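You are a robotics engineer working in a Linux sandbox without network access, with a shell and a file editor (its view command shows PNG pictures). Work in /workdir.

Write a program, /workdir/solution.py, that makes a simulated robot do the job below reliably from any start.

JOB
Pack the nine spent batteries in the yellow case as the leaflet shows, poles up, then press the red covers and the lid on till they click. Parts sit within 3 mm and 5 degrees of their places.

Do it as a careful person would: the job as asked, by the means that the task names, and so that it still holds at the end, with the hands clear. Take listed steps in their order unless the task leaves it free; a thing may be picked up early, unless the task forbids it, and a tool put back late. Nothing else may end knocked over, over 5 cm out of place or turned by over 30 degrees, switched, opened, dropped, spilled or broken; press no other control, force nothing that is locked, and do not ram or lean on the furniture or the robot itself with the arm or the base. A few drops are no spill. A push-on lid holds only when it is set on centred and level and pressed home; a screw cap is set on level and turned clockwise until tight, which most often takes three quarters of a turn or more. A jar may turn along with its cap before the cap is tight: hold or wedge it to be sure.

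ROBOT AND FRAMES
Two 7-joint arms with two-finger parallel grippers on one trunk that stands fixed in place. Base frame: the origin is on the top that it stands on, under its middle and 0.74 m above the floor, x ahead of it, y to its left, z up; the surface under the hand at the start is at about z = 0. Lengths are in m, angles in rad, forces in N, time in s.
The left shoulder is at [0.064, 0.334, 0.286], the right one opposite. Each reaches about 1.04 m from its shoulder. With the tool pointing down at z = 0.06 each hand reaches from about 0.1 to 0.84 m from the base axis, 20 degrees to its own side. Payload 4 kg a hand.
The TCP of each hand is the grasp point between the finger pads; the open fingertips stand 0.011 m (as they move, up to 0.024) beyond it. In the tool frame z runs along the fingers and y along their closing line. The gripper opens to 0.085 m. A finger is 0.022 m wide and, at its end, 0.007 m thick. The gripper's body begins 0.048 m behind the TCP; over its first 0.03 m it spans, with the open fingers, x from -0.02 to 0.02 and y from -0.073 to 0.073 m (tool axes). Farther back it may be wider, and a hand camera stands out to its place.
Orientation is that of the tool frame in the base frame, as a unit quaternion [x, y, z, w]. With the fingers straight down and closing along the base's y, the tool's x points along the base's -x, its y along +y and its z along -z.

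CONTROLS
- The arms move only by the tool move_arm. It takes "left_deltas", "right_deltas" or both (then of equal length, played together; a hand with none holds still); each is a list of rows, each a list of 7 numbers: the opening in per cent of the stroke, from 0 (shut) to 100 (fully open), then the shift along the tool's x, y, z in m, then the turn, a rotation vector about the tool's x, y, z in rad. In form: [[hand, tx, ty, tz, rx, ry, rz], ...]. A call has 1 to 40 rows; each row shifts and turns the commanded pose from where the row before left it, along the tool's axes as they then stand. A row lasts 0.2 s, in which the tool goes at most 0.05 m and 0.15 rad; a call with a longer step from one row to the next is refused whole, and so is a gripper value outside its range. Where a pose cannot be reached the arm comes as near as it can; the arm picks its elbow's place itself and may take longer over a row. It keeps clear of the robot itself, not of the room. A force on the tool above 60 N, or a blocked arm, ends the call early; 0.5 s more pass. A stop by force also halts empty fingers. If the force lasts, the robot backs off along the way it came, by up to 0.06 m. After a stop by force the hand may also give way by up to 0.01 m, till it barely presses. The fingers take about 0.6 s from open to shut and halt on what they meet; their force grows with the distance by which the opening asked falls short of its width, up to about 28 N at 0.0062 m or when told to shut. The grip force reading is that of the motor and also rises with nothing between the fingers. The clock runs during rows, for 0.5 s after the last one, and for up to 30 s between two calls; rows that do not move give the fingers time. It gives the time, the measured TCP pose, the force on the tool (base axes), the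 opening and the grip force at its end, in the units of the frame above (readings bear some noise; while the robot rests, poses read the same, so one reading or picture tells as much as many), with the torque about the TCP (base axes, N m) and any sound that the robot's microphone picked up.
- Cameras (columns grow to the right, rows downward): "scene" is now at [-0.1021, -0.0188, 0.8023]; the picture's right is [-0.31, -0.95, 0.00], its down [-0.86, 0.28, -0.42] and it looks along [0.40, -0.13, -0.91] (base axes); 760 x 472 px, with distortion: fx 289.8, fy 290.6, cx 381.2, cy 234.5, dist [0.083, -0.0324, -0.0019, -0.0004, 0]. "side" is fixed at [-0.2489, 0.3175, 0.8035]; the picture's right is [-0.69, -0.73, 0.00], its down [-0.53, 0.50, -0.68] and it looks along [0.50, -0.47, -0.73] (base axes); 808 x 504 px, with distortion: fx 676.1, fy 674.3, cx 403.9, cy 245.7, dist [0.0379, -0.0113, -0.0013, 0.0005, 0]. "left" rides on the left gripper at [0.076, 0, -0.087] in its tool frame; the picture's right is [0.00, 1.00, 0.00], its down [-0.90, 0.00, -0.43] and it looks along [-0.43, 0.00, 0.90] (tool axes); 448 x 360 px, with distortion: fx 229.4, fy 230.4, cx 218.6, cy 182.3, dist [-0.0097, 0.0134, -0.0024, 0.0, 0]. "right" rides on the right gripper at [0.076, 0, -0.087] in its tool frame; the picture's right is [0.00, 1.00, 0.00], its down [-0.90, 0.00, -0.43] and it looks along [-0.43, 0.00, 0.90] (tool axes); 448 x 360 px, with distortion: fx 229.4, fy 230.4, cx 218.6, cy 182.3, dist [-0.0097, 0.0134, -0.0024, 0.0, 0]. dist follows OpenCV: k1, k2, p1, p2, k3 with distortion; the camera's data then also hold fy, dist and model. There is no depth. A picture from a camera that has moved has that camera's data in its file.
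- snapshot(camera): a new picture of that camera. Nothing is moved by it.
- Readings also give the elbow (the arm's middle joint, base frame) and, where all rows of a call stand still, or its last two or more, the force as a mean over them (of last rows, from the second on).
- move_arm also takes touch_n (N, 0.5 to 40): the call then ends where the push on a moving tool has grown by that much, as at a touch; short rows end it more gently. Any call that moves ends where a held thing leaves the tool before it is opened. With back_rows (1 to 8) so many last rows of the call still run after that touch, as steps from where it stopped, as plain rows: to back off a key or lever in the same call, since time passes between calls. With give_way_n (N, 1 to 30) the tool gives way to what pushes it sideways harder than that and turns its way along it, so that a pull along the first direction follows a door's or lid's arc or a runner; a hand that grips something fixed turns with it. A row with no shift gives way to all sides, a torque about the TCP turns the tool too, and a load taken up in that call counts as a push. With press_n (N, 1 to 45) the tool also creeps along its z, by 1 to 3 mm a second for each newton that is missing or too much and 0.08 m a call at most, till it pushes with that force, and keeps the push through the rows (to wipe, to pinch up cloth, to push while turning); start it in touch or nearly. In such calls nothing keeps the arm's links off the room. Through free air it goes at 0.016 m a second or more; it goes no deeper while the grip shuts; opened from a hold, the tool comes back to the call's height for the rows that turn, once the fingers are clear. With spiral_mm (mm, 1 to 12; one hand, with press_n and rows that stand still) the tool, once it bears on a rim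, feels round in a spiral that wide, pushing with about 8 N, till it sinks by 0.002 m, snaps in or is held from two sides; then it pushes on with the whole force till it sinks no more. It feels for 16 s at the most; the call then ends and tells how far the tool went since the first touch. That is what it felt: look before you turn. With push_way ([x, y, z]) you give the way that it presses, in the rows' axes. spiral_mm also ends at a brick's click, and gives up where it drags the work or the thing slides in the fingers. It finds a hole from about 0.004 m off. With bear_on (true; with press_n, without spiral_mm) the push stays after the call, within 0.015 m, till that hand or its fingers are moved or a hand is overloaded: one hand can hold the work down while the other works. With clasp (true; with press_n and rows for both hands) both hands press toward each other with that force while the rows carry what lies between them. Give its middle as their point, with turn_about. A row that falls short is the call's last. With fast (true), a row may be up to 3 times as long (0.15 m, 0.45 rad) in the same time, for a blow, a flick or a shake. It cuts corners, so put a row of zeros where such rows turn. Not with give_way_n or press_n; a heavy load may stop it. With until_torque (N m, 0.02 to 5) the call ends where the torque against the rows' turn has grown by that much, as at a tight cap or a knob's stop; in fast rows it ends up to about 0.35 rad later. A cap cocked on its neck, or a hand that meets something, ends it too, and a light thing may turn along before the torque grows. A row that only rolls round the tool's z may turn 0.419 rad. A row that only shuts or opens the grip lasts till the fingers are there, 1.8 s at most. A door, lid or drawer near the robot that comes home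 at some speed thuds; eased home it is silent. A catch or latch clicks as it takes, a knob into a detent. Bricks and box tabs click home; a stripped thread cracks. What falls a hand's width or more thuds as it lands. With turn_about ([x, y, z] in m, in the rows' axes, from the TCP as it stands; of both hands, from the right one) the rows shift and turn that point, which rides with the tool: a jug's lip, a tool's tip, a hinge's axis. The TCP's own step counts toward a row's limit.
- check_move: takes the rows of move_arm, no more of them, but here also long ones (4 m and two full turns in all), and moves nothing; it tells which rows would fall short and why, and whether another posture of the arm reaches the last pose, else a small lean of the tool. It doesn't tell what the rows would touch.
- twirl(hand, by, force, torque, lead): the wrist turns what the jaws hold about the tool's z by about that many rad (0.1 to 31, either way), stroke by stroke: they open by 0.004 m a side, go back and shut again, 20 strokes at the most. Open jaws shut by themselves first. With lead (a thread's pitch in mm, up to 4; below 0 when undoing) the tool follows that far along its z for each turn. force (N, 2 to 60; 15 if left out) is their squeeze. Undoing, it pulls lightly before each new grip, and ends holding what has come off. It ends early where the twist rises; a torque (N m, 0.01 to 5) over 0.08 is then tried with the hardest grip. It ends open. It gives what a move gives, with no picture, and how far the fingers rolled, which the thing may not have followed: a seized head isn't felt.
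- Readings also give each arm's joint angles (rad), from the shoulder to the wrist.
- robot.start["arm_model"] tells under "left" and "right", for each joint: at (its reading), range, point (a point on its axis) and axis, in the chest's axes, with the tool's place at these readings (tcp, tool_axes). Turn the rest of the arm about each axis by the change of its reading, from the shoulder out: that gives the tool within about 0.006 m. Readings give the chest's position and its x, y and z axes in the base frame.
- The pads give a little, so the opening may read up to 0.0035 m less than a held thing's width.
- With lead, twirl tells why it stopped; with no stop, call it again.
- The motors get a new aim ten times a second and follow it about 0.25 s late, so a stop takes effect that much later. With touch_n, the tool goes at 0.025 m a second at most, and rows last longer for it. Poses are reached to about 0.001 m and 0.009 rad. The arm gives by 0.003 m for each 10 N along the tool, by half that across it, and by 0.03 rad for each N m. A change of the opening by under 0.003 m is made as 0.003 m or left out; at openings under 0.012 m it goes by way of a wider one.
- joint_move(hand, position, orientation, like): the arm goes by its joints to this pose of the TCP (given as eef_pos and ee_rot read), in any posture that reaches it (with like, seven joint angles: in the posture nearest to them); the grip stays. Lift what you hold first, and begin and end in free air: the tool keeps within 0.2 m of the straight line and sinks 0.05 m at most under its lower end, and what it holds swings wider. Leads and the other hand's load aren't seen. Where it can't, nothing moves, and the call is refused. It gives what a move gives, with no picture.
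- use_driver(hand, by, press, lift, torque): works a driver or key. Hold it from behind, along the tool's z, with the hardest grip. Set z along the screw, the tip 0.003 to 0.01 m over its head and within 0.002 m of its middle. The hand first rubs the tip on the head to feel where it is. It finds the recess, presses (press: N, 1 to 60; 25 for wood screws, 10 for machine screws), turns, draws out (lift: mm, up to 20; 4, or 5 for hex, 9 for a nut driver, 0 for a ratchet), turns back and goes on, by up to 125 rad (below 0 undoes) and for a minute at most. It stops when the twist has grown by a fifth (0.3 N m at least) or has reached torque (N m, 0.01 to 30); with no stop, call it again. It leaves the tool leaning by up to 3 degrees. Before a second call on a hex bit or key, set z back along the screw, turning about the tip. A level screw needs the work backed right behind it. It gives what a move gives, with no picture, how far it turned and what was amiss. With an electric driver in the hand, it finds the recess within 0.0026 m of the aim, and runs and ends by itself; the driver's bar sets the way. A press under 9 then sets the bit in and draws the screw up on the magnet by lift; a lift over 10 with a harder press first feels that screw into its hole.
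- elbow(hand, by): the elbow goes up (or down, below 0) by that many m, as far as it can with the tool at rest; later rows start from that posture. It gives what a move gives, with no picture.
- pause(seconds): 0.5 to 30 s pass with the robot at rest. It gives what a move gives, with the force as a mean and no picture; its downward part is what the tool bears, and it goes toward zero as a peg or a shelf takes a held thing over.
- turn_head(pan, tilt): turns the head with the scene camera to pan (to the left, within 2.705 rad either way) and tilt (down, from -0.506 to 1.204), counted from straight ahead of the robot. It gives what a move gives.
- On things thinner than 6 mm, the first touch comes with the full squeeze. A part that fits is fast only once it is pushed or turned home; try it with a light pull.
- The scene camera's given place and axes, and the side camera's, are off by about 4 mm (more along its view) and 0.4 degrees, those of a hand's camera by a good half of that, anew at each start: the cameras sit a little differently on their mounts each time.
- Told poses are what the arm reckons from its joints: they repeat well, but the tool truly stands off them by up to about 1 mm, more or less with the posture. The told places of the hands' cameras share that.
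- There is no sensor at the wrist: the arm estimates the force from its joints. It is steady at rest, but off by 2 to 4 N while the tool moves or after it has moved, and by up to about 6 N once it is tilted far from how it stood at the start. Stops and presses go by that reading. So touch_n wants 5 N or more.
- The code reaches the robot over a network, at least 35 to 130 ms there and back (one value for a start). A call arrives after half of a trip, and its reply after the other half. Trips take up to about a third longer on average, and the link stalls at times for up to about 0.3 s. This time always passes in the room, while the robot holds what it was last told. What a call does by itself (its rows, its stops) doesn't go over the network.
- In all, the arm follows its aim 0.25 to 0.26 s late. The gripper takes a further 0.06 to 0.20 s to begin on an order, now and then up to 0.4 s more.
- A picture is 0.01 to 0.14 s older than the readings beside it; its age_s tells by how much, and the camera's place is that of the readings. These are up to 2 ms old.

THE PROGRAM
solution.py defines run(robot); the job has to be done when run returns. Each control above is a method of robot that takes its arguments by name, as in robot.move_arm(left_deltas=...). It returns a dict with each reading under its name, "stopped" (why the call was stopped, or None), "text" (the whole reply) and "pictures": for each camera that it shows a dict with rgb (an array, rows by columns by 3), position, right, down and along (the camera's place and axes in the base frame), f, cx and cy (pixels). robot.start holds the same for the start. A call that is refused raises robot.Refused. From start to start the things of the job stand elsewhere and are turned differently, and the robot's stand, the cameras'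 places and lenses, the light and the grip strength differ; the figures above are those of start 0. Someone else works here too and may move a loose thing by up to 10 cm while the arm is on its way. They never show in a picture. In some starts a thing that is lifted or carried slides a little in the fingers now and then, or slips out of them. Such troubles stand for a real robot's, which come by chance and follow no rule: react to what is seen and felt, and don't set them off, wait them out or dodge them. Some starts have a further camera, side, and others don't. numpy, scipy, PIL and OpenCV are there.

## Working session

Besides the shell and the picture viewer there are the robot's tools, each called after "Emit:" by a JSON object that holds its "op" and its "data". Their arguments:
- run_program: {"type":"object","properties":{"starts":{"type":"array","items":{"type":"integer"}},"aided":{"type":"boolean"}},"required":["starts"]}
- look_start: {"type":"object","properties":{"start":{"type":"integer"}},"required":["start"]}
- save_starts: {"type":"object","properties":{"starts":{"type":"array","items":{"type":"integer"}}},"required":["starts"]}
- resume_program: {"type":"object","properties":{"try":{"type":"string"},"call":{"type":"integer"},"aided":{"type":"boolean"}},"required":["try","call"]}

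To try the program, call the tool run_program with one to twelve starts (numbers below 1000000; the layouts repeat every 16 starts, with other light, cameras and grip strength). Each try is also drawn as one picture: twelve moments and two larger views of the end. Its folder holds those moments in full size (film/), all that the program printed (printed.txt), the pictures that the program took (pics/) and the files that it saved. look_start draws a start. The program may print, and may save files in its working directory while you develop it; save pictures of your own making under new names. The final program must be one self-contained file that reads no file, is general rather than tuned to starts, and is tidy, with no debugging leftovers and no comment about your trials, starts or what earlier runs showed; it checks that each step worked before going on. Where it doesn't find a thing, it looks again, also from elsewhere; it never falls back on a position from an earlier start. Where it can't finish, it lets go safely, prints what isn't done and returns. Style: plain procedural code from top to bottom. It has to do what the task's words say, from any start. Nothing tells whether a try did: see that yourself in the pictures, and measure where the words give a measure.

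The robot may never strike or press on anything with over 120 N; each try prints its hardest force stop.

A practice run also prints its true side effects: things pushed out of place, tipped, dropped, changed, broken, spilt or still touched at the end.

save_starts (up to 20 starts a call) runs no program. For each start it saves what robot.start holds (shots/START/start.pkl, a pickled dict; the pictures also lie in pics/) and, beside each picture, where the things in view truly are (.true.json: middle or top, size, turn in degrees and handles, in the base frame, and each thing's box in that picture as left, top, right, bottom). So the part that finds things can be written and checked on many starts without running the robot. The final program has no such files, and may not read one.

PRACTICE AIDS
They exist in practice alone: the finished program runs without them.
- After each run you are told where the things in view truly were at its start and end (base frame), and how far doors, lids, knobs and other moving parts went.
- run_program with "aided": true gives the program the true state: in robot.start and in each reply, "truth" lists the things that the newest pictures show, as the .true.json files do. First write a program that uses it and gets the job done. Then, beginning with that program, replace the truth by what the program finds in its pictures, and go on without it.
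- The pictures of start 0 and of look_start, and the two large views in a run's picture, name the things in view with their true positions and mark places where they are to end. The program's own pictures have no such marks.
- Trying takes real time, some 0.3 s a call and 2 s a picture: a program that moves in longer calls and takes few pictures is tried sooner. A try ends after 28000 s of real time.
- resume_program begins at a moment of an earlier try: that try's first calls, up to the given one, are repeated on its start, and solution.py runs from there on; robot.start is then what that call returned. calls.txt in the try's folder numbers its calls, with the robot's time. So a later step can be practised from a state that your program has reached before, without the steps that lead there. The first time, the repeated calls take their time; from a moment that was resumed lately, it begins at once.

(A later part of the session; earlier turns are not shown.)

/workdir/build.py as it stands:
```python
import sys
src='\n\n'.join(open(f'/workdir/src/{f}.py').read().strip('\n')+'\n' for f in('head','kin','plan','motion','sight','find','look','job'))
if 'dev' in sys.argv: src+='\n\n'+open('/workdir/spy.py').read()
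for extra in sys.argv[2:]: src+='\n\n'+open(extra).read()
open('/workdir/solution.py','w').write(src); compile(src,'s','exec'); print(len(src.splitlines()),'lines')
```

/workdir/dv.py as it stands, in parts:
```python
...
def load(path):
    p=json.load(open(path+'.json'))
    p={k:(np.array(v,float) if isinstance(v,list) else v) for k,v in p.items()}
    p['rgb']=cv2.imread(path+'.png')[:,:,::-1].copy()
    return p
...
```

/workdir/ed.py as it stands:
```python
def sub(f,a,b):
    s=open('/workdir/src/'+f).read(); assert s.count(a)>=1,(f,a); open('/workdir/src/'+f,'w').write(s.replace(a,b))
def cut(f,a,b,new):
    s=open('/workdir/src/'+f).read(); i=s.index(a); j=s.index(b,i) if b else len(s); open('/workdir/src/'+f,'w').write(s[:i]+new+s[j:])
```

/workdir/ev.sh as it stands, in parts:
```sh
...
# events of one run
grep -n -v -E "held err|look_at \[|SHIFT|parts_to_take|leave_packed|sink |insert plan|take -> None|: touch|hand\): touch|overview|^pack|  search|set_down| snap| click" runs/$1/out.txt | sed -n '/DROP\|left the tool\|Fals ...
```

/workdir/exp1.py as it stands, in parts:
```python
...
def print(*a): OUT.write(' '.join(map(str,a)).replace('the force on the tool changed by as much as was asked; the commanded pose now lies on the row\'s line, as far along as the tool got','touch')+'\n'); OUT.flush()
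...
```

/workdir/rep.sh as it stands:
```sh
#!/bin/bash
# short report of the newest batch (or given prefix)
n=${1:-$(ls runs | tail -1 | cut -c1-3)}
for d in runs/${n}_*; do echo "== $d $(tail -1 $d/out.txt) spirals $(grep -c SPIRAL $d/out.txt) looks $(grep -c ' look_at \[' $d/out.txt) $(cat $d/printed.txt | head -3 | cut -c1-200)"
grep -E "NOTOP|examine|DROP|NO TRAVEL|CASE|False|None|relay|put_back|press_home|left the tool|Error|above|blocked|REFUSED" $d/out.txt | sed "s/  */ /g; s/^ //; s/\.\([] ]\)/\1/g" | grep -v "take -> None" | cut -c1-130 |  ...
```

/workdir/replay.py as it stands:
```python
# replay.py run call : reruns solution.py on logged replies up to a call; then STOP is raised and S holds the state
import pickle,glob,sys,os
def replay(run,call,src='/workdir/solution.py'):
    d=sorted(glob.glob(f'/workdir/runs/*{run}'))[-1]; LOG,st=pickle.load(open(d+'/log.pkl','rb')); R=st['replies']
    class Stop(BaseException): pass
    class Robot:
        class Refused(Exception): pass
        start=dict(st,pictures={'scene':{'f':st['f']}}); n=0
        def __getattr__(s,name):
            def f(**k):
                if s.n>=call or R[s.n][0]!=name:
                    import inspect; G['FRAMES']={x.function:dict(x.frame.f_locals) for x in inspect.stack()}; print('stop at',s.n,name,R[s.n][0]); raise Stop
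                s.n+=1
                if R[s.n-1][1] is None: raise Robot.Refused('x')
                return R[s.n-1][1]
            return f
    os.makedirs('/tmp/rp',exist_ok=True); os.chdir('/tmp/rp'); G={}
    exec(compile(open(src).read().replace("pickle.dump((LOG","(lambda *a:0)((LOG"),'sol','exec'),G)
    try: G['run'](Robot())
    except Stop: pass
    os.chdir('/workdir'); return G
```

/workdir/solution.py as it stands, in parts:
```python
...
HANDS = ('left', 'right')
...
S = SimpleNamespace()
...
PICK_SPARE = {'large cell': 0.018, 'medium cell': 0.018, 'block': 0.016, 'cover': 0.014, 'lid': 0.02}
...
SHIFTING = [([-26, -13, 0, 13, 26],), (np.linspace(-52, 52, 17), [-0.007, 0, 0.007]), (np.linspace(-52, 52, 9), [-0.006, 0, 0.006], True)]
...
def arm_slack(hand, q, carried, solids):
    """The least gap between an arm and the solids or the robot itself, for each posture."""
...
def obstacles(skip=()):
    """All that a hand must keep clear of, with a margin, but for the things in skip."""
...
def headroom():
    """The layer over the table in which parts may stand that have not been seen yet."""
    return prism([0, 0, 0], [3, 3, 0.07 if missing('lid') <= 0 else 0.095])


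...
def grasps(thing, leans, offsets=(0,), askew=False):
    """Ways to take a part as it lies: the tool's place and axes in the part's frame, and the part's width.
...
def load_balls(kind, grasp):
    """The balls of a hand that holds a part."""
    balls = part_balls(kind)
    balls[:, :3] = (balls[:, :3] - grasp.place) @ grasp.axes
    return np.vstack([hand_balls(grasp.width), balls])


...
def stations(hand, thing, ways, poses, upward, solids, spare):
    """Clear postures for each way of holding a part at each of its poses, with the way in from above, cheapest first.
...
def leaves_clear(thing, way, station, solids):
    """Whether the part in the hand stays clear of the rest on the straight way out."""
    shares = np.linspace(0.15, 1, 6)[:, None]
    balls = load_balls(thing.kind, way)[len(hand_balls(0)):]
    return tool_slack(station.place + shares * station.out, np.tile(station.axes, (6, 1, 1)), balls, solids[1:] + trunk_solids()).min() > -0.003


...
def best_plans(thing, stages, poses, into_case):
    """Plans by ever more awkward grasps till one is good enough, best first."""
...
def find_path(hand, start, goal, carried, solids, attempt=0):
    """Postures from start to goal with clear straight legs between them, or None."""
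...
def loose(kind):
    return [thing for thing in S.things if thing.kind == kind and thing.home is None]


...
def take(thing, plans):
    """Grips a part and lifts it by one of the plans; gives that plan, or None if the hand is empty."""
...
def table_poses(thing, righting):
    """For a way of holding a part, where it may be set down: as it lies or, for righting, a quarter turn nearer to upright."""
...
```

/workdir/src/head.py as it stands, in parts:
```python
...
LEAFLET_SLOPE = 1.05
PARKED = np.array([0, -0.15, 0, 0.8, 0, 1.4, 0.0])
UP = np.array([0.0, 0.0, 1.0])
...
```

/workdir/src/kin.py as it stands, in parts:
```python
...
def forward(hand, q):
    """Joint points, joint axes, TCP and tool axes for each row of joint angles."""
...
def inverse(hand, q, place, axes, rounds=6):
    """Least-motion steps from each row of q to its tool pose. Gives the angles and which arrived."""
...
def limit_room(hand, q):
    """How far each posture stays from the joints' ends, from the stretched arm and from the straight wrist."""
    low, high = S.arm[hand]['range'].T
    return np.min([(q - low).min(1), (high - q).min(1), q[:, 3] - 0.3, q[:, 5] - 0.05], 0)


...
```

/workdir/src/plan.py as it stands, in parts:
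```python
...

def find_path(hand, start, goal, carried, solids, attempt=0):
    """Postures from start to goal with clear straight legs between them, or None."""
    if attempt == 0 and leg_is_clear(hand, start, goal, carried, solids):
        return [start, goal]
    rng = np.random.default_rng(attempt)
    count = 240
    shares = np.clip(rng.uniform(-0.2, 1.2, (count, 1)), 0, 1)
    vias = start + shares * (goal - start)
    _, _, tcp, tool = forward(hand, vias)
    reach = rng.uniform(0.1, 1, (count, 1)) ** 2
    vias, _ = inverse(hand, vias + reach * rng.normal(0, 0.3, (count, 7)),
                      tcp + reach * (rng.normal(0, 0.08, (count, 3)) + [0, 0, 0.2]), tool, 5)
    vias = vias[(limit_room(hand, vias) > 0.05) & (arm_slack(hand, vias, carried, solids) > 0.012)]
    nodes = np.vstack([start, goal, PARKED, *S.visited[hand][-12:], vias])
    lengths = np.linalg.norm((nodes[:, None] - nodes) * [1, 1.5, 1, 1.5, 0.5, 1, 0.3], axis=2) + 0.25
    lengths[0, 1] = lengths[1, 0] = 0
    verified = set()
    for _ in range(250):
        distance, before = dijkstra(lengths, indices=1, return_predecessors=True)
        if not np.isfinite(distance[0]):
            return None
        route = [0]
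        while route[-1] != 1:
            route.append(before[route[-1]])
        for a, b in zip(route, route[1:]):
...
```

```bash
cd /workdir && cat > t39.py <<'E'
import glob,re,sys
for d in sorted(sum([glob.glob(f'runs/{p}_*') for p in sys.argv[1:]],[])):
    try: L=open(d+'/out.txt').read().splitlines()
    except: continue
    stack={}; n=0
    for l in L:
        ind=len(l)-len(l.lstrip()); s=l.strip()
        if re.match(r'[a-z_]+ ',s) and ' # ' in s and 'cpu' in s: stack={k:v for k,v in stack.items() if k<ind}; stack[ind]=s; n=0
        elif s.startswith('# '):
            depth=ind-3; ctx=stack.get(depth-1,'?'); name=ctx.split()[0]; n+=1
            if name not in('sink','leave_packed','press_home','set_down'): print(d[5:],re.sub(' +',' ',ctx)[:60],'|',re.sub(' +',' ',s)[:150])
E
python3 t39.py 020 021 022 023 024 025 026 027 | sed 's/stopped in row//; s/\.\([] ]\)/\1/g' | cut -c1-230
```

```text
020_start0 take block[ 349 -351 24]up1 [351] # 189 cpu 16 | # 204 move_arm r [ 349 -350.6 147.6] F [-0.6, -0.4, 0.8] w 0.046 thud
020_start0 take block[ 210 -337 24]up1 [96] # 268 cpu 21 | # 280 move_arm l [ 226 -316.1 150.4] F [1.2, -0.3, 0.9] w 0.0367 thud
020_start0 take block[ 340 -420 24]up1 [53] # 306 cpu 26 | # 321 move_arm l [ 311.1 -379.8 150.2] F [1.3, 1.7, 1.0] w 0.0367 thud
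020_start11 take large cell[151 153 30]up1 [552] # 86 cpu 8 | # 98 move_arm r [152.1 153.8 149.6] F [0.8, 3.0, 1.5] w 0.0532 thud
020_start12 take large cell[ 122 -180 30]up1 [264] # 65 cpu 8 | # 78 move_arm l [ 126.1 -177.6 149.7] F [0.3, 0.9, 0.5] w 0.0  5 (left hand): the held thing left the tool; the commanded pose is now th
020_start12 take large cell[440 -22 30]up1 [1152] # 98 cpu 12 | # 110 move_arm l [438.9 -22.5 149.1] F [-2.3, -0.4, -0.9] w 0.0533 thud
020_start12 take large cell[353 -63 30]up1 [1152] # 133 cpu 16 | # 145 move_arm l [354.4 -63.2 149.7] F [-0.1, 0.7, 2.0] w 0.0533 thud
020_start12 take large cell[419 -3 16]up0 [484] # 271 cpu 59 | # 283 move_arm l [419.3 -2.8 120.4] F [-1.5, 1.2, 0.9] w 0.0536 thud
020_start14 take large cell[348 156 30]up1 [1152] # 101 cpu 10 | # 113 move_arm l [348.5 155.7 148.8] F [-1.0, -2.0, 0.3] w 0.0533 thud
020_start14 take block[ 378 -337 24]up1 [96] # 299 cpu 27 | # 311 move_arm r [ 377.9 -337 148.2] F [0.2, 0.2, -1.3] w 0.0461 thud
020_start15 take large cell[320 -53 30]up1 [1152] # 86 cpu 9 | # 98 move_arm r [322 -51.3 148.5] F [-0.5, -1.3, 0.4] w 0.0532 thud
020_start15 take large cell[229 -8 16]up0 [468] # 419 cpu 74 | # 431 move_arm r [229 -8.8 115.5] F [-0.3, 0.1, 0.0] w 0.0812 thud
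020_start8 take large cell[364 115 30]up1 [1152] # 74 cpu 8 | # 86 move_arm r [365.7 115.7 149.5] F [-2.1, -0.6, -0.7] w 0.0527 thud
020_start8 take large cell[255 180 30]up1 [1144] # 126 cpu 12 | # 137 move_arm r [255.3 181.4 149.5] F [-2.5, -1.7, -2.5] w 0.0527 thud
025_start15 take large cell[ 464 -124 30]up1 [1152] # 71 cpu 6 | # 83 move_arm r [ 465.3 -124.5 148.8] F [-1.6, -1.8, 1.6] w 0.0532 thud
025_start15 take large cell[ 381 -117 16]up0 [388] # 145 cpu 11 | # 157 move_arm r [ 381.8 -114.2 120.2] F [-2.0, -1.4, 0.1] w 0.0528 thud
025_start15 take large cell[252 -50 30]up1 [1136] # 236 cpu 17 | # 248 move_arm l [252.1 -49.6 149.6] F [0.9, -2.9, 1.8] w 0.0532 thud
026_start1 take cover[ 431 -623 6]up1 [162] # 325 cpu 31 | # 337 move_arm r [ 445.8 -643.3 123.7] F [-0.2, -0.6, -0.3] w 0.042 thud
026_start10 take large cell[364 16 30]up1 [1152] # 62 cpu 9 | # 74 move_arm r [365.8 16.9 149.8] F [1.4, -0.5, 0.5] w 0.0532 thud
026_start10 take medium cell[213 156 25]up1 [3480] # 211 cpu 23 | # 226 move_arm r [213.9 156.7 147.2] F [-1.7, 1.0, 0.4] w 0.0456 thud
026_start2 take block[ 97 -207 24]up1 [159] # 215 cpu 18 | # 227 move_arm l [ 92.6 -183.5 149.5] F [0.5, 1.3, 0.0] w 0.0461 thud
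026_start2 take cover[ 144 -436 6]up1 [9] # 498 cpu 41 | # 513 move_arm l [ 181.6 -403.1 124.4] F [-0.2, 1.5, -2.0] w 0.0425 thud
026_start3 take medium cell[396 124 25]up1 [1152] # 123 cpu 12 | # 138 move_arm l [395.5 121.2 147.9] F [1.0, 0.2, 1.4] w 0.0464 thud
026_start3 take medium cell[105 -97 25]up1 [960] # 161 cpu 16 | # 173 move_arm l [102.4 -96.3 148.6] F [0.3, -2.0, -1.3] w 0.0461 thud
026_start3 take medium cell[ 104 -161 13]up0 [292] # 207 cpu 23 | # 220 move_arm l [ 129 -161.4 121.2] F [1.0, 0.7, 0.6] w 0.0699 thud
026_start5 take large cell[365 91 30]up1 [1152] # 54 cpu 7 | # 66 move_arm r [365.1 92 148.9] F [-0.4, 0.8, -0.2] w 0.0532 thud
026_start5 take large cell[149 77 30]up1 [1104] # 89 cpu 12 | # 99 move_arm r [148.8 77.3 150.3] F [0.4, 0.9, 1.8] w 0.0  5 (right hand): the held thing left the tool; the commanded pose is now the 
026_start5 take medium cell[305 168 25]up1 [1152] # 200 cpu 19 | # 212 move_arm l [306 167.5 147.1] F [-1.4, -0.5, -1.6] w 0.0464 thud
026_start6 take large cell[392 98 30]up1 [768] # 104 cpu 16 | # 116 move_arm r [392 97.5 149 ] F [0.2, 1.1, 0.6] w 0.0532 thud
026_start6 take large cell[386 119 30]up1 [1152] # 139 cpu 24 | # 151 move_arm r [385.4 119.7 148.8] F [2.7, 0.4, 0.8] w 0.0532 thud
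026_start6 take large cell[ 50 -113 30]up1 [520] # 215 cpu 46 | # 227 move_arm l [ 48.7 -113.2 148.3] F [-0.8, 0.3, -0.2] w 0.0532 thud
026_start9 take large cell[ 218 -279 30]up1 [240] # 114 cpu 13 | # 129 move_arm l [ 219 -278.3 148.4] F [-1.9, 0.3, 1.3] w 0.0531 thud
026_start9 take block[ 304 -314 8]up0 [356] # 338 cpu 29 | # 353 move_arm l [ 303.6 -310.7 118.2] F [-1.7, -0.3, 0.9] w 0.068 thud
027_start100 close_in cover[ 549 -371 6]up1 plan(right lean 0 cost 3.4 | # 358 move_arm r [ 548.4 -370.2 33.9] F [0.1, -1.1, -0.2] w 0.05  5 (right hand): touch
027_start100 close_in cover[ 548 -371 6]up1 plan(right lean 0 cost 3.0 | # 365 move_arm r [ 548 -370.5 26.7] F [1.7, -0.4, -0.7] w 0.05  6 (right hand): touch
```

```bash
cd /workdir && python3 build.py && python3 - <<'E'
import ast,re,collections
src=open('solution.py').read(); tree=ast.parse(src)
loads=collections.Counter(n.id for n in ast.walk(tree) if isinstance(n,ast.Name) and isinstance(n.ctx,ast.Load))
tops=[]
for n in tree.body:
    if isinstance(n,(ast.FunctionDef,ast.ClassDef)): tops.append(n.name)
    elif isinstance(n,ast.Assign): tops+=[x.id for t in n.targets for x in ast.walk(t) if isinstance(x,ast.Name)]
    elif isinstance(n,(ast.Import,ast.ImportFrom)): tops+=[a.asname or a.name for a in n.names]
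print('unused top',[t for t in tops if not loads[t]])
for f in [n for n in ast.walk(tree) if isinstance(n,ast.FunctionDef)]:
    st={n.id for n in ast.walk(f) if isinstance(n,ast.Name) and isinstance(n.ctx,ast.Store)}|{a.arg for a in f.args.args}
    ld={n.id for n in ast.walk(f) if isinstance(n,ast.Name) and isinstance(n.ctx,ast.Load)}
    if st-ld-{'_'}: print('unused local',f.name,st-ld-{'_'})
    sh=st&set(tops)
    if sh: print('shadows',f.name,sh)
at=collections.defaultdict(set)
for n in ast.walk(tree):
    if isinstance(n,ast.Attribute): at[n.attr].add(type(n.ctx).__name__)
print('attrs never read',[a for a,c in at.items() if c=={'Store'}])
kw={k.arg for n in ast.walk(tree) if isinstance(n,ast.Call) and getattr(n.func,'id','')=='SimpleNamespace' for k in n.keywords if k.arg}
print('fields never read',[k for k in kw if 'Load' not in at.get(k,())])
print('longest',sorted(map(len,src.splitlines()))[-12:])
E
python3 build.py dev
```

```text
1719 lines
unused top ['run']
shadows forward {'shift'}
shadows grasps {'rise'}
shadows stations {'rise'}
shadows plan_transfers {'take'}
shadows twists {'shift'}
shadows reach_start {'take'}
attrs never read []
fields never read []
longest [141, 143, 143, 144, 144, 145, 146, 147, 147, 148, 148, 149]
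1803 lines
```

Emit:
{"op": "run_program", "data": {"starts": [1108,1120,1131,1215,1301,1414,1513,1612], "aided": true}}

```text
start 1108: the program ran to its end; ended at 633 s after 349 calls; force stops 0; side effects: none; picture: runs/030_start1108/film.png
truly, at the start (base frame, m): battery case middle [0.236, -0.08, 0.017], turned -91.0 degrees; large round battery middle [0.123, 0.209, 0.031], turned 18.0 degrees; large round battery middle [0.402, 0.143, 0.031], turned -51.0 degrees; large round battery middle [0.299, 0.111, 0.031], turned -79.0 degrees; medium round battery middle [0.106, 0.051, 0.025], turned 161.0 degrees; medium round battery middle [0.084, -0.021, 0.025], turned 27.0 degrees; block battery middle [0.282, -0.248, 0.024], turned -66.0 degrees; block battery middle [0.205, -0.312, 0.024], turned 13.0 degrees; block battery middle [0.276, -0.386, 0.024], turned 17.0 degrees; block battery middle [0.374, -0.257, 0.024], turned -62.0 degrees; pole cover middle [0.135, -0.196, 0.007], turned -153.0 degrees; pole cover middle [0.443, -0.345, 0.007], turned 123.0 degrees; pole cover middle [0.35, -0.314, 0.007], turned -105.0 degrees; pole cover middle [0.548, -0.37, 0.007], turned -3.0 degrees; battery case lid middle [0.4, -0.095, 0.043], turned -88.0 degrees; battery leaflet middle [0.577, -0.105, 0.133], turned -90.0 degrees
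truly, at the end (base frame, m): battery case middle [0.236, -0.08, 0.017], turned -91.0 degrees; large round battery middle [0.263, -0.087, 0.039], turned 92.0 degrees; large round battery middle [0.265, 0.007, 0.039], turned -97.0 degrees; large round battery middle [0.264, -0.04, 0.039], turned -111.0 degrees; medium round battery middle [0.262, -0.13, 0.033], turned 69.0 degrees; medium round battery middle [0.261, -0.171, 0.033], turned 99.0 degrees; block battery middle [0.203, -0.052, 0.032], turned -92.0 degrees; block battery middle [0.202, -0.107, 0.032], turned 89.0 degrees; block battery middle [0.2, -0.163, 0.032], turned -91.0 degrees; block battery middle [0.204, 0.005, 0.032], turned -91.0 degrees; pole cover middle [0.202, -0.107, 0.053], turned -91.0 degrees; pole cover middle [0.204, 0.005, 0.053], turned -91.0 degrees; pole cover middle [0.203, -0.052, 0.053], turned -92.0 degrees; pole cover middle [0.548, -0.37, 0.007], turned -3.0 degrees; battery case lid middle [0.4, -0.095, 0.043], turned -88.0 degrees
Not done: a cover cannot be taken or put in its place. Still to be put in: 1 cover, 1 lid

start 1120: the program ran to its end; ended at 708 s after 415 calls; force stops 0; side effects: none; picture: runs/030_start1120/film.png
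truly, at the start (base frame, m): battery case middle [0.234, -0.097, 0.017], turned -86.0 degrees; large round battery middle [0.11, 0.103, 0.031], turned -165.0 degrees; large round battery middle [0.218, 0.164, 0.031], turned -66.0 degrees; large round battery middle [0.324, 0.18, 0.031], turned -179.0 degrees; medium round battery middle [0.395, 0.075, 0.025], turned -170.0 degrees; medium round battery middle [0.439, 0.169, 0.025], turned 140.0 degrees; block battery middle [0.119, -0.192, 0.024], turned -102.0 degrees; block battery middle [0.339, -0.417, 0.024], turned 126.0 degrees; block battery middle [0.213, -0.335, 0.024], turned -127.0 degrees; block battery middle [0.351, -0.35, 0.024], turned 132.0 degrees; pole cover middle [0.39, -0.257, 0.007], turned 70.0 degrees; pole cover middle [0.05, -0.242, 0.007], turned 112.0 degrees; pole cover middle [0.327, -0.258, 0.007], turned -14.0 degrees; pole cover middle [0.284, -0.311, 0.007], turned 80.0 degrees; battery case lid middle [0.389, -0.095, 0.043], turned -94.0 degrees; battery leaflet middle [0.577, -0.105, 0.133], turned -90.0 degrees
truly, at the end (base frame, m): battery case middle [0.234, -0.097, 0.017], turned -86.0 degrees; large round battery middle [0.257, -0.054, 0.039], turned 139.0 degrees; large round battery middle [0.254, -0.007, 0.039], turned 162.0 degrees; large round battery middle [0.261, -0.101, 0.039], turned 125.0 degrees; medium round battery middle [0.267, -0.185, 0.033], turned 164.0 degrees; medium round battery middle [0.264, -0.145, 0.033], turned 115.0 degrees; block battery middle [0.198, -0.071, 0.032], turned -86.0 degrees; block battery middle [0.206, -0.183, 0.032], turned 94.0 degrees; block battery middle [0.202, -0.128, 0.032], turned -86.0 degrees; block battery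 middle [0.193, -0.016, 0.032], turned -86.0 degrees; pole cover middle [0.198, -0.071, 0.053], turned 94.0 degrees; pole cover middle [0.206, -0.183, 0.053], turned 94.0 degrees; pole cover middle [0.202, -0.128, 0.053], turned -86.0 degrees; pole cover middle [0.193, -0.016, 0.053], turned 94.0 degrees; battery case lid middle [0.234, -0.097, 0.059], turned -86.0 degrees

start 1131: the program ran to its end; ended at 649 s after 379 calls; force stops 0; side effects: none; picture: runs/030_start1131/film.png
truly, at the start (base frame, m): battery case middle [0.234, -0.079, 0.017], turned -85.0 degrees; large round battery middle [0.08, -0.136, 0.031], turned 99.0 degrees; large round battery middle [0.372, 0.13, 0.031], turned -126.0 degrees; large round battery middle [0.152, 0.152, 0.031], turned 80.0 degrees; medium round battery middle [0.43, 0.106, 0.025], turned -162.0 degrees; medium round battery middle [0.264, 0.087, 0.025], turned 3.0 degrees; block battery middle [0.168, -0.252, 0.024], turned 25.0 degrees; block battery middle [0.242, -0.262, 0.024], turned 106.0 degrees; block battery middle [0.33, -0.352, 0.024], turned -117.0 degrees; block battery middle [0.193, -0.347, 0.024], turned -71.0 degrees; pole cover middle [0.239, -0.325, 0.007], turned 0.0 degrees; pole cover middle [0.434, -0.38, 0.007], turned -11.0 degrees; pole cover middle [0.347, -0.421, 0.007], turned -70.0 degrees; pole cover middle [0.393, -0.309, 0.007], turned -57.0 degrees; battery case lid middle [0.393, -0.105, 0.043], turned -90.0 degrees; battery leaflet middle [0.577, -0.105, 0.133], turned -90.0 degrees
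truly, at the end (base frame, m): battery case middle [0.234, -0.079, 0.017], turned -85.0 degrees; large round battery middle [0.262, -0.083, 0.039], turned 134.0 degrees; large round battery middle [0.253, 0.011, 0.039], turned -91.0 degrees; large round battery middle [0.257, -0.035, 0.039], turned 55.0 degrees; medium round battery middle [0.266, -0.126, 0.033], turned 143.0 degrees; medium round battery middle [0.269, -0.167, 0.033], turned -38.0 degrees; block battery middle [0.203, -0.11, 0.032], turned 95.0 degrees; block battery middle [0.193, 0.002, 0.032], turned 95.0 degrees; block battery middle [0.198, -0.054, 0.032], turned -85.0 degrees; block battery middle [0.208, -0.166, 0.032], turned -85.0 degrees; pole cover middle [0.203, -0.11, 0.053], turned -85.0 degrees; pole cover middle [0.193, 0.002, 0.053], turned 95.0 degrees; pole cover middle [0.208, -0.166, 0.053], turned -85.0 degrees; pole cover middle [0.198, -0.054, 0.053], turned -85.0 degrees; battery case lid middle [0.234, -0.079, 0.059], turned -85.0 degrees

start 1215: the program ran to its end; ended at 1067 s after 599 calls; force stops 0; side effects: none; picture: runs/030_start1215/film.png
truly, at the start (base frame, m): battery case middle [0.288, -0.255, 0.017], turned -90.0 degrees; large round battery middle [0.464, -0.124, 0.031], turned 108.0 degrees; large round battery middle [0.335, 0.01, 0.031], turned -172.0 degrees; large round battery middle [0.322, -0.052, 0.031], turned 5.0 degrees; medium round battery middle [0.112, -0.153, 0.025], turned -128.0 degrees; medium round battery middle [0.154, -0.069, 0.025], turned 19.0 degrees; block battery middle [0.086, -0.232, 0.024], turned 158.0 degrees; block battery middle [0.318, -0.506, 0.024], turned -19.0 degrees; block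 battery middle [0.13, -0.431, 0.024], turned 112.0 degrees; block battery middle [0.341, -0.452, 0.024], turned -145.0 degrees; pole cover middle [0.15, -0.368, 0.007], turned 103.0 degrees; pole cover middle [0.431, -0.545, 0.007], turned 120.0 degrees; pole cover middle [0.48, -0.488, 0.007], turned -126.0 degrees; pole cover middle [0.262, -0.446, 0.007], turned 36.0 degrees; battery case lid middle [0.443, -0.312, 0.043], turned -88.0 degrees; guide pulley middle [0.348, 0.09, 0.007], turned -90.0 degrees
truly, at the end (base frame, m): battery case middle [0.288, -0.255, 0.017], turned -90.0 degrees; large round battery middle [0.314, -0.167, 0.039], turned 94.0 degrees; large round battery middle [0.316, -0.214, 0.039], turned -172.0 degrees; large round battery middle [0.315, -0.26, 0.039], turned -10.0 degrees; medium round battery middle [0.315, -0.305, 0.033], turned -52.0 degrees; medium round battery middle [0.315, -0.345, 0.033], turned 68.0 degrees; block battery middle [0.255, -0.283, 0.032], turned 90.0 degrees; block battery middle [0.254, -0.171, 0.032], turned 90.0 degrees; block battery middle [0.255, -0.339, 0.032], turned -90.0 degrees; block battery middle [0.254, -0.226, 0.032], turned -90.0 degrees; pole cover middle [0.255, -0.339, 0.053], turned 90.0 degrees; pole cover middle [0.254, -0.226, 0.053], turned 90.0 degrees; pole cover middle [0.254, -0.171, 0.053], turned -90.0 degrees; pole cover middle [0.255, -0.283, 0.053], turned 90.0 degrees; battery case lid middle [0.288, -0.255, 0.059], turned -90.0 degrees

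start 1301: the program ran to its end; ended at 739 s after 442 calls; force stops 0; side effects: none; picture: runs/030_start1301/film.png
truly, at the start (base frame, m): battery case middle [0.241, -0.1, 0.017], turned -88.0 degrees; large round battery middle [0.081, -0.116, 0.031], turned 138.0 degrees; large round battery middle [0.149, 0.077, 0.031], turned 141.0 degrees; large round battery middle [0.364, 0.091, 0.031], turned -112.0 degrees; medium round battery middle [0.371, 0.188, 0.025], turned -66.0 degrees; medium round battery middle [0.306, 0.168, 0.025], turned -67.0 degrees; block battery middle [0.197, -0.279, 0.024], turned 27.0 degrees; block battery middle [0.266, -0.341, 0.024], turned -26.0 degrees; block battery middle [0.149, -0.335, 0.024], turned 47.0 degrees; block battery middle [0.247, -0.255, 0.024], turned -17.0 degrees; pole cover middle [0.21, 0.055, 0.007], turned -97.0 degrees; pole cover middle [0.336, -0.321, 0.007], turned -157.0 degrees; pole cover middle [0.123, -0.176, 0.007], turned 24.0 degrees; pole cover middle [0.499, -0.368, 0.007], turned -61.0 degrees; battery case lid middle [0.386, -0.108, 0.043], turned -89.0 degrees; battery leaflet middle [0.577, -0.105, 0.133], turned -90.0 degrees
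truly, at the end (base frame, m): battery case middle [0.241, -0.1, 0.017], turned -88.0 degrees; large round battery middle [0.268, -0.106, 0.039], turned 140.0 degrees; large round battery middle [0.265, -0.011, 0.039], turned 128.0 degrees; large round battery middle [0.267, -0.058, 0.039], turned -141.0 degrees; medium round battery middle [0.272, -0.19, 0.033], turned -79.0 degrees; medium round battery middle [0.27, -0.15, 0.033], turned -80.0 degrees; block battery middle [0.209, -0.13, 0.032], turned 92.0 degrees; block battery middle [0.207, -0.074, 0.032], turned -88.0 degrees; block battery middle [0.211, -0.185, 0.032], turned 92.0 degrees; block battery middle [0.205, -0.018, 0.032], turned -88.0 degrees; pole cover middle [0.207, -0.074, 0.053], turned -87.0 degrees; pole cover middle [0.209, -0.13, 0.053], turned -88.0 degrees; pole cover middle [0.205, -0.018, 0.053], turned 92.0 degrees; pole cover middle [0.211, -0.185, 0.053], turned 92.0 degrees; battery case lid middle [0.241, -0.1, 0.059], turned -88.0 degrees

start 1414: the program ran to its end; ended at 869 s after 513 calls; force stops 0; side effects: none; picture: runs/030_start1414/film.png
truly, at the start (base frame, m): battery case middle [0.242, -0.1, 0.017], turned -90.0 degrees; large round battery middle [0.05, -0.112, 0.031], turned -172.0 degrees; large round battery middle [0.478, 0.153, 0.031], turned 100.0 degrees; large round battery middle [0.392, 0.098, 0.031], turned 145.0 degrees; medium round battery middle [0.285, 0.131, 0.025], turned -2.0 degrees; medium round battery middle [0.059, 0.066, 0.025], turned -72.0 degrees; block battery middle [0.253, -0.262, 0.024], turned 14.0 degrees; block battery middle [0.303, -0.298, 0.024], turned 101.0 degrees; block battery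 middle [0.431, -0.42, 0.024], turned -84.0 degrees; block battery middle [0.147, -0.076, 0.024], turned 73.0 degrees; pole cover middle [0.226, -0.324, 0.007], turned 74.0 degrees; pole cover middle [-0.012, -0.237, 0.007], turned -15.0 degrees; pole cover middle [0.36, -0.289, 0.007], turned -135.0 degrees; pole cover middle [0.284, -0.416, 0.007], turned -27.0 degrees; battery case lid middle [0.396, -0.066, 0.043], turned -93.0 degrees; battery leaflet middle [0.577, -0.105, 0.133], turned -90.0 degrees
truly, at the end (base frame, m): battery case middle [0.242, -0.1, 0.017], turned -90.0 degrees; large round battery middle [0.268, -0.013, 0.039], turned -158.0 degrees; large round battery middle [0.269, -0.06, 0.039], turned 100.0 degrees; large round battery middle [0.269, -0.106, 0.039], turned 114.0 degrees; medium round battery middle [0.268, -0.151, 0.033], turned 13.0 degrees; medium round battery middle [0.269, -0.19, 0.033], turned -72.0 degrees; block battery middle [0.208, -0.016, 0.032], turned 90.0 degrees; block battery middle [0.208, -0.072, 0.032], turned 90.0 degrees; block battery middle [0.208, -0.185, 0.032], turned -90.0 degrees; block battery middle [0.208, -0.129, 0.032], turned 90.0 degrees; pole cover middle [0.208, -0.072, 0.053], turned 90.0 degrees; pole cover middle [0.208, -0.129, 0.053], turned 90.0 degrees; pole cover middle [0.208, -0.016, 0.053], turned -90.0 degrees; pole cover middle [0.208, -0.185, 0.053], turned -90.0 degrees; battery case lid middle [0.242, -0.1, 0.059], turned -90.0 degrees

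start 1513: the program ran to its end; ended at 676 s after 401 calls; force stops 0; side effects: none; picture: runs/030_start1513/film.png
truly, at the start (base frame, m): battery case middle [0.301, -0.104, 0.017], turned -89.0 degrees; large round battery middle [0.325, 0.106, 0.031], turned 118.0 degrees; large round battery middle [0.218, -0.278, 0.031], turned 62.0 degrees; large round battery middle [0.12, 0.011, 0.031], turned 80.0 degrees; medium round battery middle [0.188, -0.188, 0.025], turned -152.0 degrees; medium round battery middle [0.439, 0.115, 0.025], turned 150.0 degrees; block battery middle [0.358, -0.283, 0.024], turned 5.0 degrees; block battery middle [0.458, -0.405, 0.024], turned -165.0 degrees; block battery middle [0.256, -0.359, 0.024], turned -49.0 degrees; block battery middle [0.364, -0.362, 0.024], turned 45.0 degrees; pole cover middle [0.535, -0.377, 0.007], turned -33.0 degrees; pole cover middle [0.15, -0.341, 0.007], turned -58.0 degrees; pole cover middle [0.204, -0.396, 0.007], turned 91.0 degrees; pole cover middle [0.471, -0.293, 0.007], turned 22.0 degrees; battery case lid middle [0.443, -0.105, 0.043], turned -90.0 degrees; battery leaflet middle [0.627, -0.105, 0.133], turned -90.0 degrees
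truly, at the end (base frame, m): battery case middle [0.301, -0.104, 0.017], turned -89.0 degrees; large round battery middle [0.327, -0.109, 0.039], turned 89.0 degrees; large round battery middle [0.327, -0.016, 0.039], turned 78.0 degrees; large round battery middle [0.327, -0.063, 0.039], turned 141.0 degrees; medium round battery middle [0.328, -0.193, 0.033], turned -120.0 degrees; medium round battery middle [0.328, -0.153, 0.033], turned 106.0 degrees; block battery middle [0.266, -0.076, 0.032], turned 91.0 degrees; block battery middle [0.267, -0.132, 0.032], turned 91.0 degrees; block battery middle [0.268, -0.188, 0.032], turned -89.0 degrees; block battery middle [0.265, -0.02, 0.032], turned 91.0 degrees; pole cover middle [0.268, -0.188, 0.053], turned -89.0 degrees; pole cover middle [0.266, -0.076, 0.053], turned -89.0 degrees; pole cover middle [0.267, -0.132, 0.053], turned 91.0 degrees; pole cover middle [0.265, -0.02, 0.053], turned 91.0 degrees; battery case lid middle [0.301, -0.104, 0.059], turned -89.0 degrees

start 1612: the program ran to its end; ended at 767 s after 442 calls; force stops 0; side effects: none; picture: runs/030_start1612/film.png
truly, at the start (base frame, m): battery case middle [0.25, -0.283, 0.017], turned -91.0 degrees; large round battery middle [0.44, -0.023, 0.031], turned -95.0 degrees; large round battery middle [0.355, -0.064, 0.031], turned 59.0 degrees; large round battery middle [0.125, -0.178, 0.031], turned 137.0 degrees; medium round battery middle [0.264, -0.087, 0.025], turned -24.0 degrees; medium round battery middle [0.383, -0.123, 0.025], turned -126.0 degrees; block battery middle [0.23, -0.563, 0.024], turned -57.0 degrees; block battery middle [0.218, -0.516, 0.024], turned -88.0 degrees; block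 battery middle [0.444, -0.49, 0.024], turned 12.0 degrees; block battery middle [0.36, -0.611, 0.024], turned -120.0 degrees; pole cover middle [0.079, -0.505, 0.007], turned 128.0 degrees; pole cover middle [0.141, -0.28, 0.007], turned 169.0 degrees; pole cover middle [0.262, -0.468, 0.007], turned 164.0 degrees; pole cover middle [0.384, -0.538, 0.007], turned -42.0 degrees; battery case lid middle [0.392, -0.295, 0.043], turned -88.0 degrees; battery leaflet middle [0.577, -0.305, 0.133], turned -90.0 degrees
truly, at the end (base frame, m): battery case middle [0.25, -0.283, 0.017], turned -92.0 degrees; large round battery middle [0.276, -0.289, 0.039], turned -142.0 degrees; large round battery middle [0.279, -0.196, 0.039], turned 57.0 degrees; large round battery middle [0.277, -0.242, 0.039], turned -180.0 degrees; medium round battery middle [0.275, -0.373, 0.033], turned -26.0 degrees; medium round battery middle [0.275, -0.333, 0.033], turned -172.0 degrees; block battery middle [0.213, -0.365, 0.032], turned -92.0 degrees; block battery middle [0.215, -0.31, 0.032], turned -92.0 degrees; block battery middle [0.218, -0.198, 0.032], turned 89.0 degrees; block battery middle [0.217, -0.254, 0.032], turned -92.0 degrees; pole cover middle [0.213, -0.365, 0.053], turned 88.0 degrees; pole cover middle [0.215, -0.31, 0.053], turned 88.0 degrees; pole cover middle [0.218, -0.198, 0.053], turned -91.0 degrees; pole cover middle [0.217, -0.254, 0.053], turned -92.0 degrees; battery case lid middle [0.25, -0.283, 0.06], turned -92.0 degrees
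```

```bash
cd /workdir && ./rep.sh 030 8 | cut -c1-140; tail -32 runs/030_start1108/out.txt | sed "s/  */ /g; s/\.\([] ]\)/\1/g" | cut -c1-150
```

```text
== runs/030_start1108 END calls 349 time 633.3 cpu 293 spirals 2 looks 16 Not done: a cover cannot be taken or put in its place. Still to be
relay cover[ 549 -370 6]up1 # 347 cpu 22
relay cover[ 549 -370 6]up1 # 347 cpu 33
relay cover[ 549 -370 6]up1 # 347 cpu 44
relay cover[ 549 -370 6]up1 # 347 cpu 55
relay cover[ 549 -370 6]up1 # 347 cpu 67
relay cover[ 549 -370 6]up1 # 347 cpu 78
relay cover[ 549 -370 6]up1 # 347 cpu 90
relay cover[ 549 -370 6]up1 # 347 cpu 101
== runs/030_start1120 END calls 415 time 708.2 cpu 28 spirals 2 looks 17 
CASE False [0 0 0]
CASE False [0 0 0]
relay cover[ 48 -242 6]up1 # 343 cpu 25
examine pic98 cover[410 169 6]up1 m0.57 -> cover[409 168 6]up1 m0.60 err[0.2 0.1 0.5] tilt0 yaw-1
== runs/030_start1131 END calls 379 time 649.0 cpu 23 spirals 4 looks 12 
look_at -> None
== runs/030_start1215 END calls 599 time 1066.9 cpu 84 spirals 3 looks 14 
# 134 move_arm r [153.8 -69.8 148 ] F [0.6, 0.8, -2.5] w 0.0 stopped in row 5 (right hand): the held thing left the tool; the comm
examine pic46 medium cell[ 94 -105 13]up0 m0.50 -> medium cell[ 93 -104 13]up0 m0.34 err[-0.8 0.2 -0 ] tilt90
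relay medium cell[ 92 -103 13]up0 # 177 cpu 19
relay medium cell[ 92 -103 13]up0 # 177 cpu 30
examine pic57 medium cell[ 120 -151 12]up0 m0.60 -> medium cell[ 117 -148 13]up0 m0.34 err[ 1.2 0.2 -0 ] tilt90
relay medium cell[ 117 -148 13]up0 # 204 cpu 34
relay medium cell[ 117 -148 13]up0 # 204 cpu 45
relay medium cell[ 117 -148 13]up0 # 204 cpu 54
== runs/030_start1301 END calls 442 time 738.8 cpu 29 spirals 1 looks 17 
look_at -> None
look_at -> None
relay block[ 148 -336 24]up1 # 248 cpu 19
examine pic75 block[ 240 -301 23]up1 m0.50 -> block[ 242 -300 24]up1 m0.47 err[-0.4 0 0 ] tilt0 yaw-1
relay cover[ 500 -369 6]up1 # 359 cpu 25
examine pic101 cover[410 169 6]up1 m0.57 -> cover[413 168 6]up1 m0.51 err[-0.8 0.3 0.5] tilt0 yaw-1
press_home cover[ 211 -186 53]up1 # 413 cpu 29
== runs/030_start1414 END calls 513 time 868.8 cpu 41 spirals 3 looks 49 
look_at -> None
look_at -> None
examine pic80 large cell[392 96 30]up1 m0.56 -> large cell[392 97 30]up1 m0.47 err[-0.4 0.8 0.5] tilt0
== runs/030_start1513 END calls 401 time 675.5 cpu 23 spirals 2 looks 5 
close_in -> False
relay cover[ 535 -379 6]up1 # 325 cpu 19
examine pic90 cover[420 99 6]up1 m0.58 -> cover[420 100 6]up1 m0.48 err[-0.1 1.2 0.5] tilt0 yaw0
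== runs/030_start1612 END calls 442 time 767.0 cpu 34 spirals 7 looks 11 
relay block[ 219 -517 24]up1 # 218 cpu 22
examine pic66 block[300 -81 23]up1 m0.50 -> block[300 -81 24]up1 m0.52 err[ 0.7 -0.2 0 ] tilt0 yaw0
CASE True [0.436 2.366 0 ]
REFUSED joint_move it found no way there; nothing moved [-0.393 0.487 -0.049 1.918 0.295 0.836 -2.149] [-1.807 -0.696 -1.546 2.404
CASE True [ 0.434 -3.926 0 ]
relay cover[ 75 -504 6]up1 # 362 cpu 29
examine pic97 cover[ 400 -541 6]up1 m0.73 -> cover[ 400 -540 6]up1 m0.67 err[ 0.5 -0.4 0.5] tilt0 yaw-1
 take cover[ 549 -370 6]up1 [36] # 347 cpu 202
 take -> None
 parts_to_take cover # 347 cpu 213
 relay cover[ 549 -370 6]up1 # 347 cpu 213
 take cover[ 549 -370 6]up1 [36] # 347 cpu 213
 take -> None
 parts_to_take cover # 347 cpu 224
 relay cover[ 549 -370 6]up1 # 347 cpu 224
 take cover[ 549 -370 6]up1 [36] # 347 cpu 225
 take -> None
 parts_to_take cover # 347 cpu 235
 relay cover[ 549 -370 6]up1 # 347 cpu 235
 take cover[ 549 -370 6]up1 [36] # 347 cpu 236
 take -> None
 parts_to_take cover # 347 cpu 247
 relay cover[ 549 -370 6]up1 # 347 cpu 247
 take cover[ 549 -370 6]up1 [36] # 347 cpu 247
 take -> None
 parts_to_take cover # 347 cpu 258
 relay cover[ 549 -370 6]up1 # 347 cpu 258
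 take cover[ 549 -370 6]up1 [36] # 347 cpu 259
 take -> None
 parts_to_take cover # 347 cpu 270
 relay cover[ 549 -370 6]up1 # 347 cpu 270
 take cover[ 549 -370 6]up1 [36] # 347 cpu 271
 take -> None
 parts_to_take cover # 347 cpu 281
 relay cover[ 549 -370 6]up1 # 347 cpu 281
 take cover[ 549 -370 6]up1 [36] # 347 cpu 282
 take -> None
finish # 347 cpu 293
END calls 349 time 633.3 cpu 293
```

```bash
cd /workdir && cat > t40.py <<'E'
import pickle,glob,os,sys,time
from replay import *
src=open('/workdir/runs/030_start1108/solution.py').read()+'''
def relay(thing): S.robot.stop()
'''
open('/tmp/s.py','w').write(src)
G=replay('030_start1108',400,'/tmp/s.py'); globals().update(G)
pickle.dump({k:v for k,v in vars(S).items() if k not in('robot',)},open('v/state1108.pkl','wb'))
E
python3 t40.py; cat > t41.py <<'E'
exec(open('dev.py').read())
S.__dict__.update(pickle.load(open('v/state1108.pkl','rb')))
thing=loose('cover')[0]; print(thing.place,S.side_wall,S.leaflets[0][:6],S.back_wall)
poses=table_poses(thing,False)
for stage in SHIFTING:
    ways=grasps(thing,*stage); solids=obstacles([thing])
    for hand in HANDS:
        takes=stations(hand,thing,ways,lambda way:[(thing.place,thing.axes)],False,solids,PICK_SPARE['cover'])
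        print(hand,len(ways),len(takes))
        for t in takes[:8]:
            w=ways[t.way]
            print('  ',w.width,'x',t.axes[:,0],'z',t.axes[:,2],round(t.cost,1),leaves_clear(thing,w,t,solids),t.q.round(1),arm_slack(hand,t.q,load_balls('cover',w),solids+[headroom()]))
plans=best_plans(thing,SHIFTING,poses,False)
for p in plans[:8]:
    t0=time.time(); so=obstacles([thing])+[headroom()]
    print(p.hand,p.take.q.round(1),p.put.q.round(1),round(p.cost,1),[find_path(p.hand,p.take.q,p.put.q,load_balls('cover',p.way),so,a) is not None for a in range(3)],round(time.time()-t0,1))
E
python3 t41.py
```

```text
stop at 347 stop joint_move
[ 0.55  -0.369  0.006] -0.44750000000001405 [ 0.646 -0.103  0.084  0.154  0.212  0.1  ] 0.6925000000000007
left 20 0
right 20 0
left 204 0
right 204 0
left 648 0
right 648 4
   0.038 x [-0.5    0.866  0.   ] z [ 0.  0. -1.] 0.8 True [-0.1  0.6 -0.   1.6  0.   0.9  2.2] [0.011]
   0.038 x [-0.5    0.866  0.   ] z [ 0.  0. -1.] 1.0 True [ 0.3  0.7  0.7  1.6 -0.5  1.   2.6] [0.011]
   0.038 x [-0.5    0.866  0.   ] z [ 0.  0. -1.] 1.5 True [-0.1  0.6 -0.   1.6  0.   0.9  2.2] [0.005]
   0.038 x [-0.5    0.866  0.   ] z [ 0.  0. -1.] 1.8 True [ 0.3  0.7  0.7  1.6 -0.5  1.   2.6] [0.005]
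right [-0.1  0.6 -0.   1.6  0.   0.9  2.2] [ 1.1  0.6 -0.   1.6  0.   0.9  2. ] 3.6 [False, True, True] 3.9
right [-0.1  0.6 -0.   1.6  0.   0.9  2.2] [ 1.1  0.6 -0.   1.6  0.   0.9  1. ] 3.6 [False, True, False] 3.8
right [-0.1  0.6 -0.   1.6  0.   0.9  2.2] [ 1.2  0.6 -0.   1.7  0.   0.8  1.9] 3.6 [False, True, True] 3.2
right [-0.1  0.6 -0.   1.6  0.   0.9  2.2] [ 1.2  0.6 -0.   1.7  0.   0.8  0.9] 3.6 [False, True, True] 3.2
right [ 0.3  0.7  0.7  1.6 -0.5  1.   2.6] [ 1.1  0.6 -0.   1.6  0.   0.9  2. ] 3.8 [False, False, False] 3.7
right [-0.1  0.6 -0.   1.6  0.   0.9  2.2] [ 1.1  0.6 -0.   1.6  0.   0.9 -0.1] 3.8 [False, True, False] 5.0
right [ 0.3  0.7  0.7  1.6 -0.5  1.   2.6] [ 1.2  0.6 -0.   1.7  0.   0.8  1.9] 3.8 [False, True, True] 3.1
right [-0.1  0.6 -0.   1.6  0.   0.9  2.2] [ 1.2  0.6 -0.   1.7  0.   0.8 -0.2] 3.8 [False, True, True] 4.1
```

```bash
cd /workdir && python3 - <<'E'
from ed import *
sub('plan.py','''    rng = np.random.default_rng(attempt)
    count = 240
    shares = np.clip(rng.uniform(-0.2, 1.2, (count, 1)), 0, 1)
    vias = start + shares * (goal - start)
    _, _, tcp, tool = forward(hand, vias)
    reach = rng.uniform(0.1, 1, (count, 1)) ** 2
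    vias, _ = inverse(hand, vias + reach * rng.normal(0, 0.3, (count, 7)),
                      tcp + reach * (rng.normal(0, 0.08, (count, 3)) + [0, 0, 0.2]), tool, 5)
    vias = vias[(limit_room(hand, vias) > 0.05) & (arm_slack(hand, vias, carried, solids) > 0.012)]
    nodes = np.vstack([start, goal, PARKED, *S.visited[hand][-12:], vias])
    lengths = np.linalg.norm((nodes[:, None] - nodes) * [1, 1.5, 1, 1.5, 0.5, 1, 0.3], axis=2) + 0.25
    lengths[0, 1] = lengths[1, 0] = 0
''','''    rng, count = np.random.default_rng(attempt), 240
    ends, lifts = map(np.array, zip(*product((start, goal), LIFTS)))
    raised = waypoints(hand, ends, 0, lifts, carried, solids)
    shares, reach = np.clip(rng.uniform(-0.2, 1.2, (count, 1)), 0, 1), rng.uniform(0.1, 1, (count, 1)) ** 2
    scattered = waypoints(hand, start + shares * (goal - start), reach * rng.normal(0, 0.3, (count, 7)),
                          reach * (rng.normal(0, 0.08, (count, 3)) + [0, 0, 0.2]), carried, solids)
    nodes = np.vstack([start, goal, raised, PARKED, *S.visited[hand][-12:], scattered])
    lengths = np.linalg.norm((nodes[:, None] - nodes) * [1, 1.5, 1, 1.5, 0.5, 1, 0.3], axis=2) + 0.25
    lengths[:2 + len(raised), :2 + len(raised)] *= 1 if attempt % 2 else 0.6
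    lengths[0, 1] = lengths[1, 0] = 0
''')
sub('plan.py','''def find_path(''','''def waypoints(hand, q, nudges, shifts, carried, solids):
    """The clear ones of the postures in which the tool is shifted from where it is at each row of q."""
    _, _, tcp, tool = forward(hand, q)
    q, _ = inverse(hand, q + nudges, tcp + shifts, tool, 5)
    return q[(limit_room(hand, q) > 0.05) & (arm_slack(hand, q, carried, solids) > 0.012)]


def find_path(''')
sub('head.py',"PARKED = ","# Ways for the tool out of a narrow place.\nLIFTS = [(0, 0, 0.05), (0, 0, 0.12), (0, 0, 0.22), (-0.07, 0, 0.03), (-0.14, 0, 0.08)]\nPARKED = ")
E
python3 t41.py | tail -8
```

```text
right [-0.1  0.6 -0.   1.6  0.   0.9  2.2] [ 1.1  0.6 -0.   1.6  0.   0.9  2. ] 3.6 [True, True, True] 1.2
right [-0.1  0.6 -0.   1.6  0.   0.9  2.2] [ 1.1  0.6 -0.   1.6  0.   0.9  1. ] 3.6 [True, True, True] 1.2
right [-0.1  0.6 -0.   1.6  0.   0.9  2.2] [ 1.2  0.6 -0.   1.7  0.   0.8  1.9] 3.6 [True, True, True] 1.4
right [-0.1  0.6 -0.   1.6  0.   0.9  2.2] [ 1.2  0.6 -0.   1.7  0.   0.8  0.9] 3.6 [True, True, True] 1.3
right [ 0.3  0.7  0.7  1.6 -0.5  1.   2.6] [ 1.1  0.6 -0.   1.6  0.   0.9  2. ] 3.8 [True, False, True] 1.3
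right [-0.1  0.6 -0.   1.6  0.   0.9  2.2] [ 1.1  0.6 -0.   1.6  0.   0.9 -0.1] 3.8 [True, True, True] 1.5
right [ 0.3  0.7  0.7  1.6 -0.5  1.   2.6] [ 1.2  0.6 -0.   1.7  0.   0.8  1.9] 3.8 [True, True, True] 1.2
right [-0.1  0.6 -0.   1.6  0.   0.9  2.2] [ 1.2  0.6 -0.   1.7  0.   0.8 -0.2] 3.8 [True, True, True] 1.8
```

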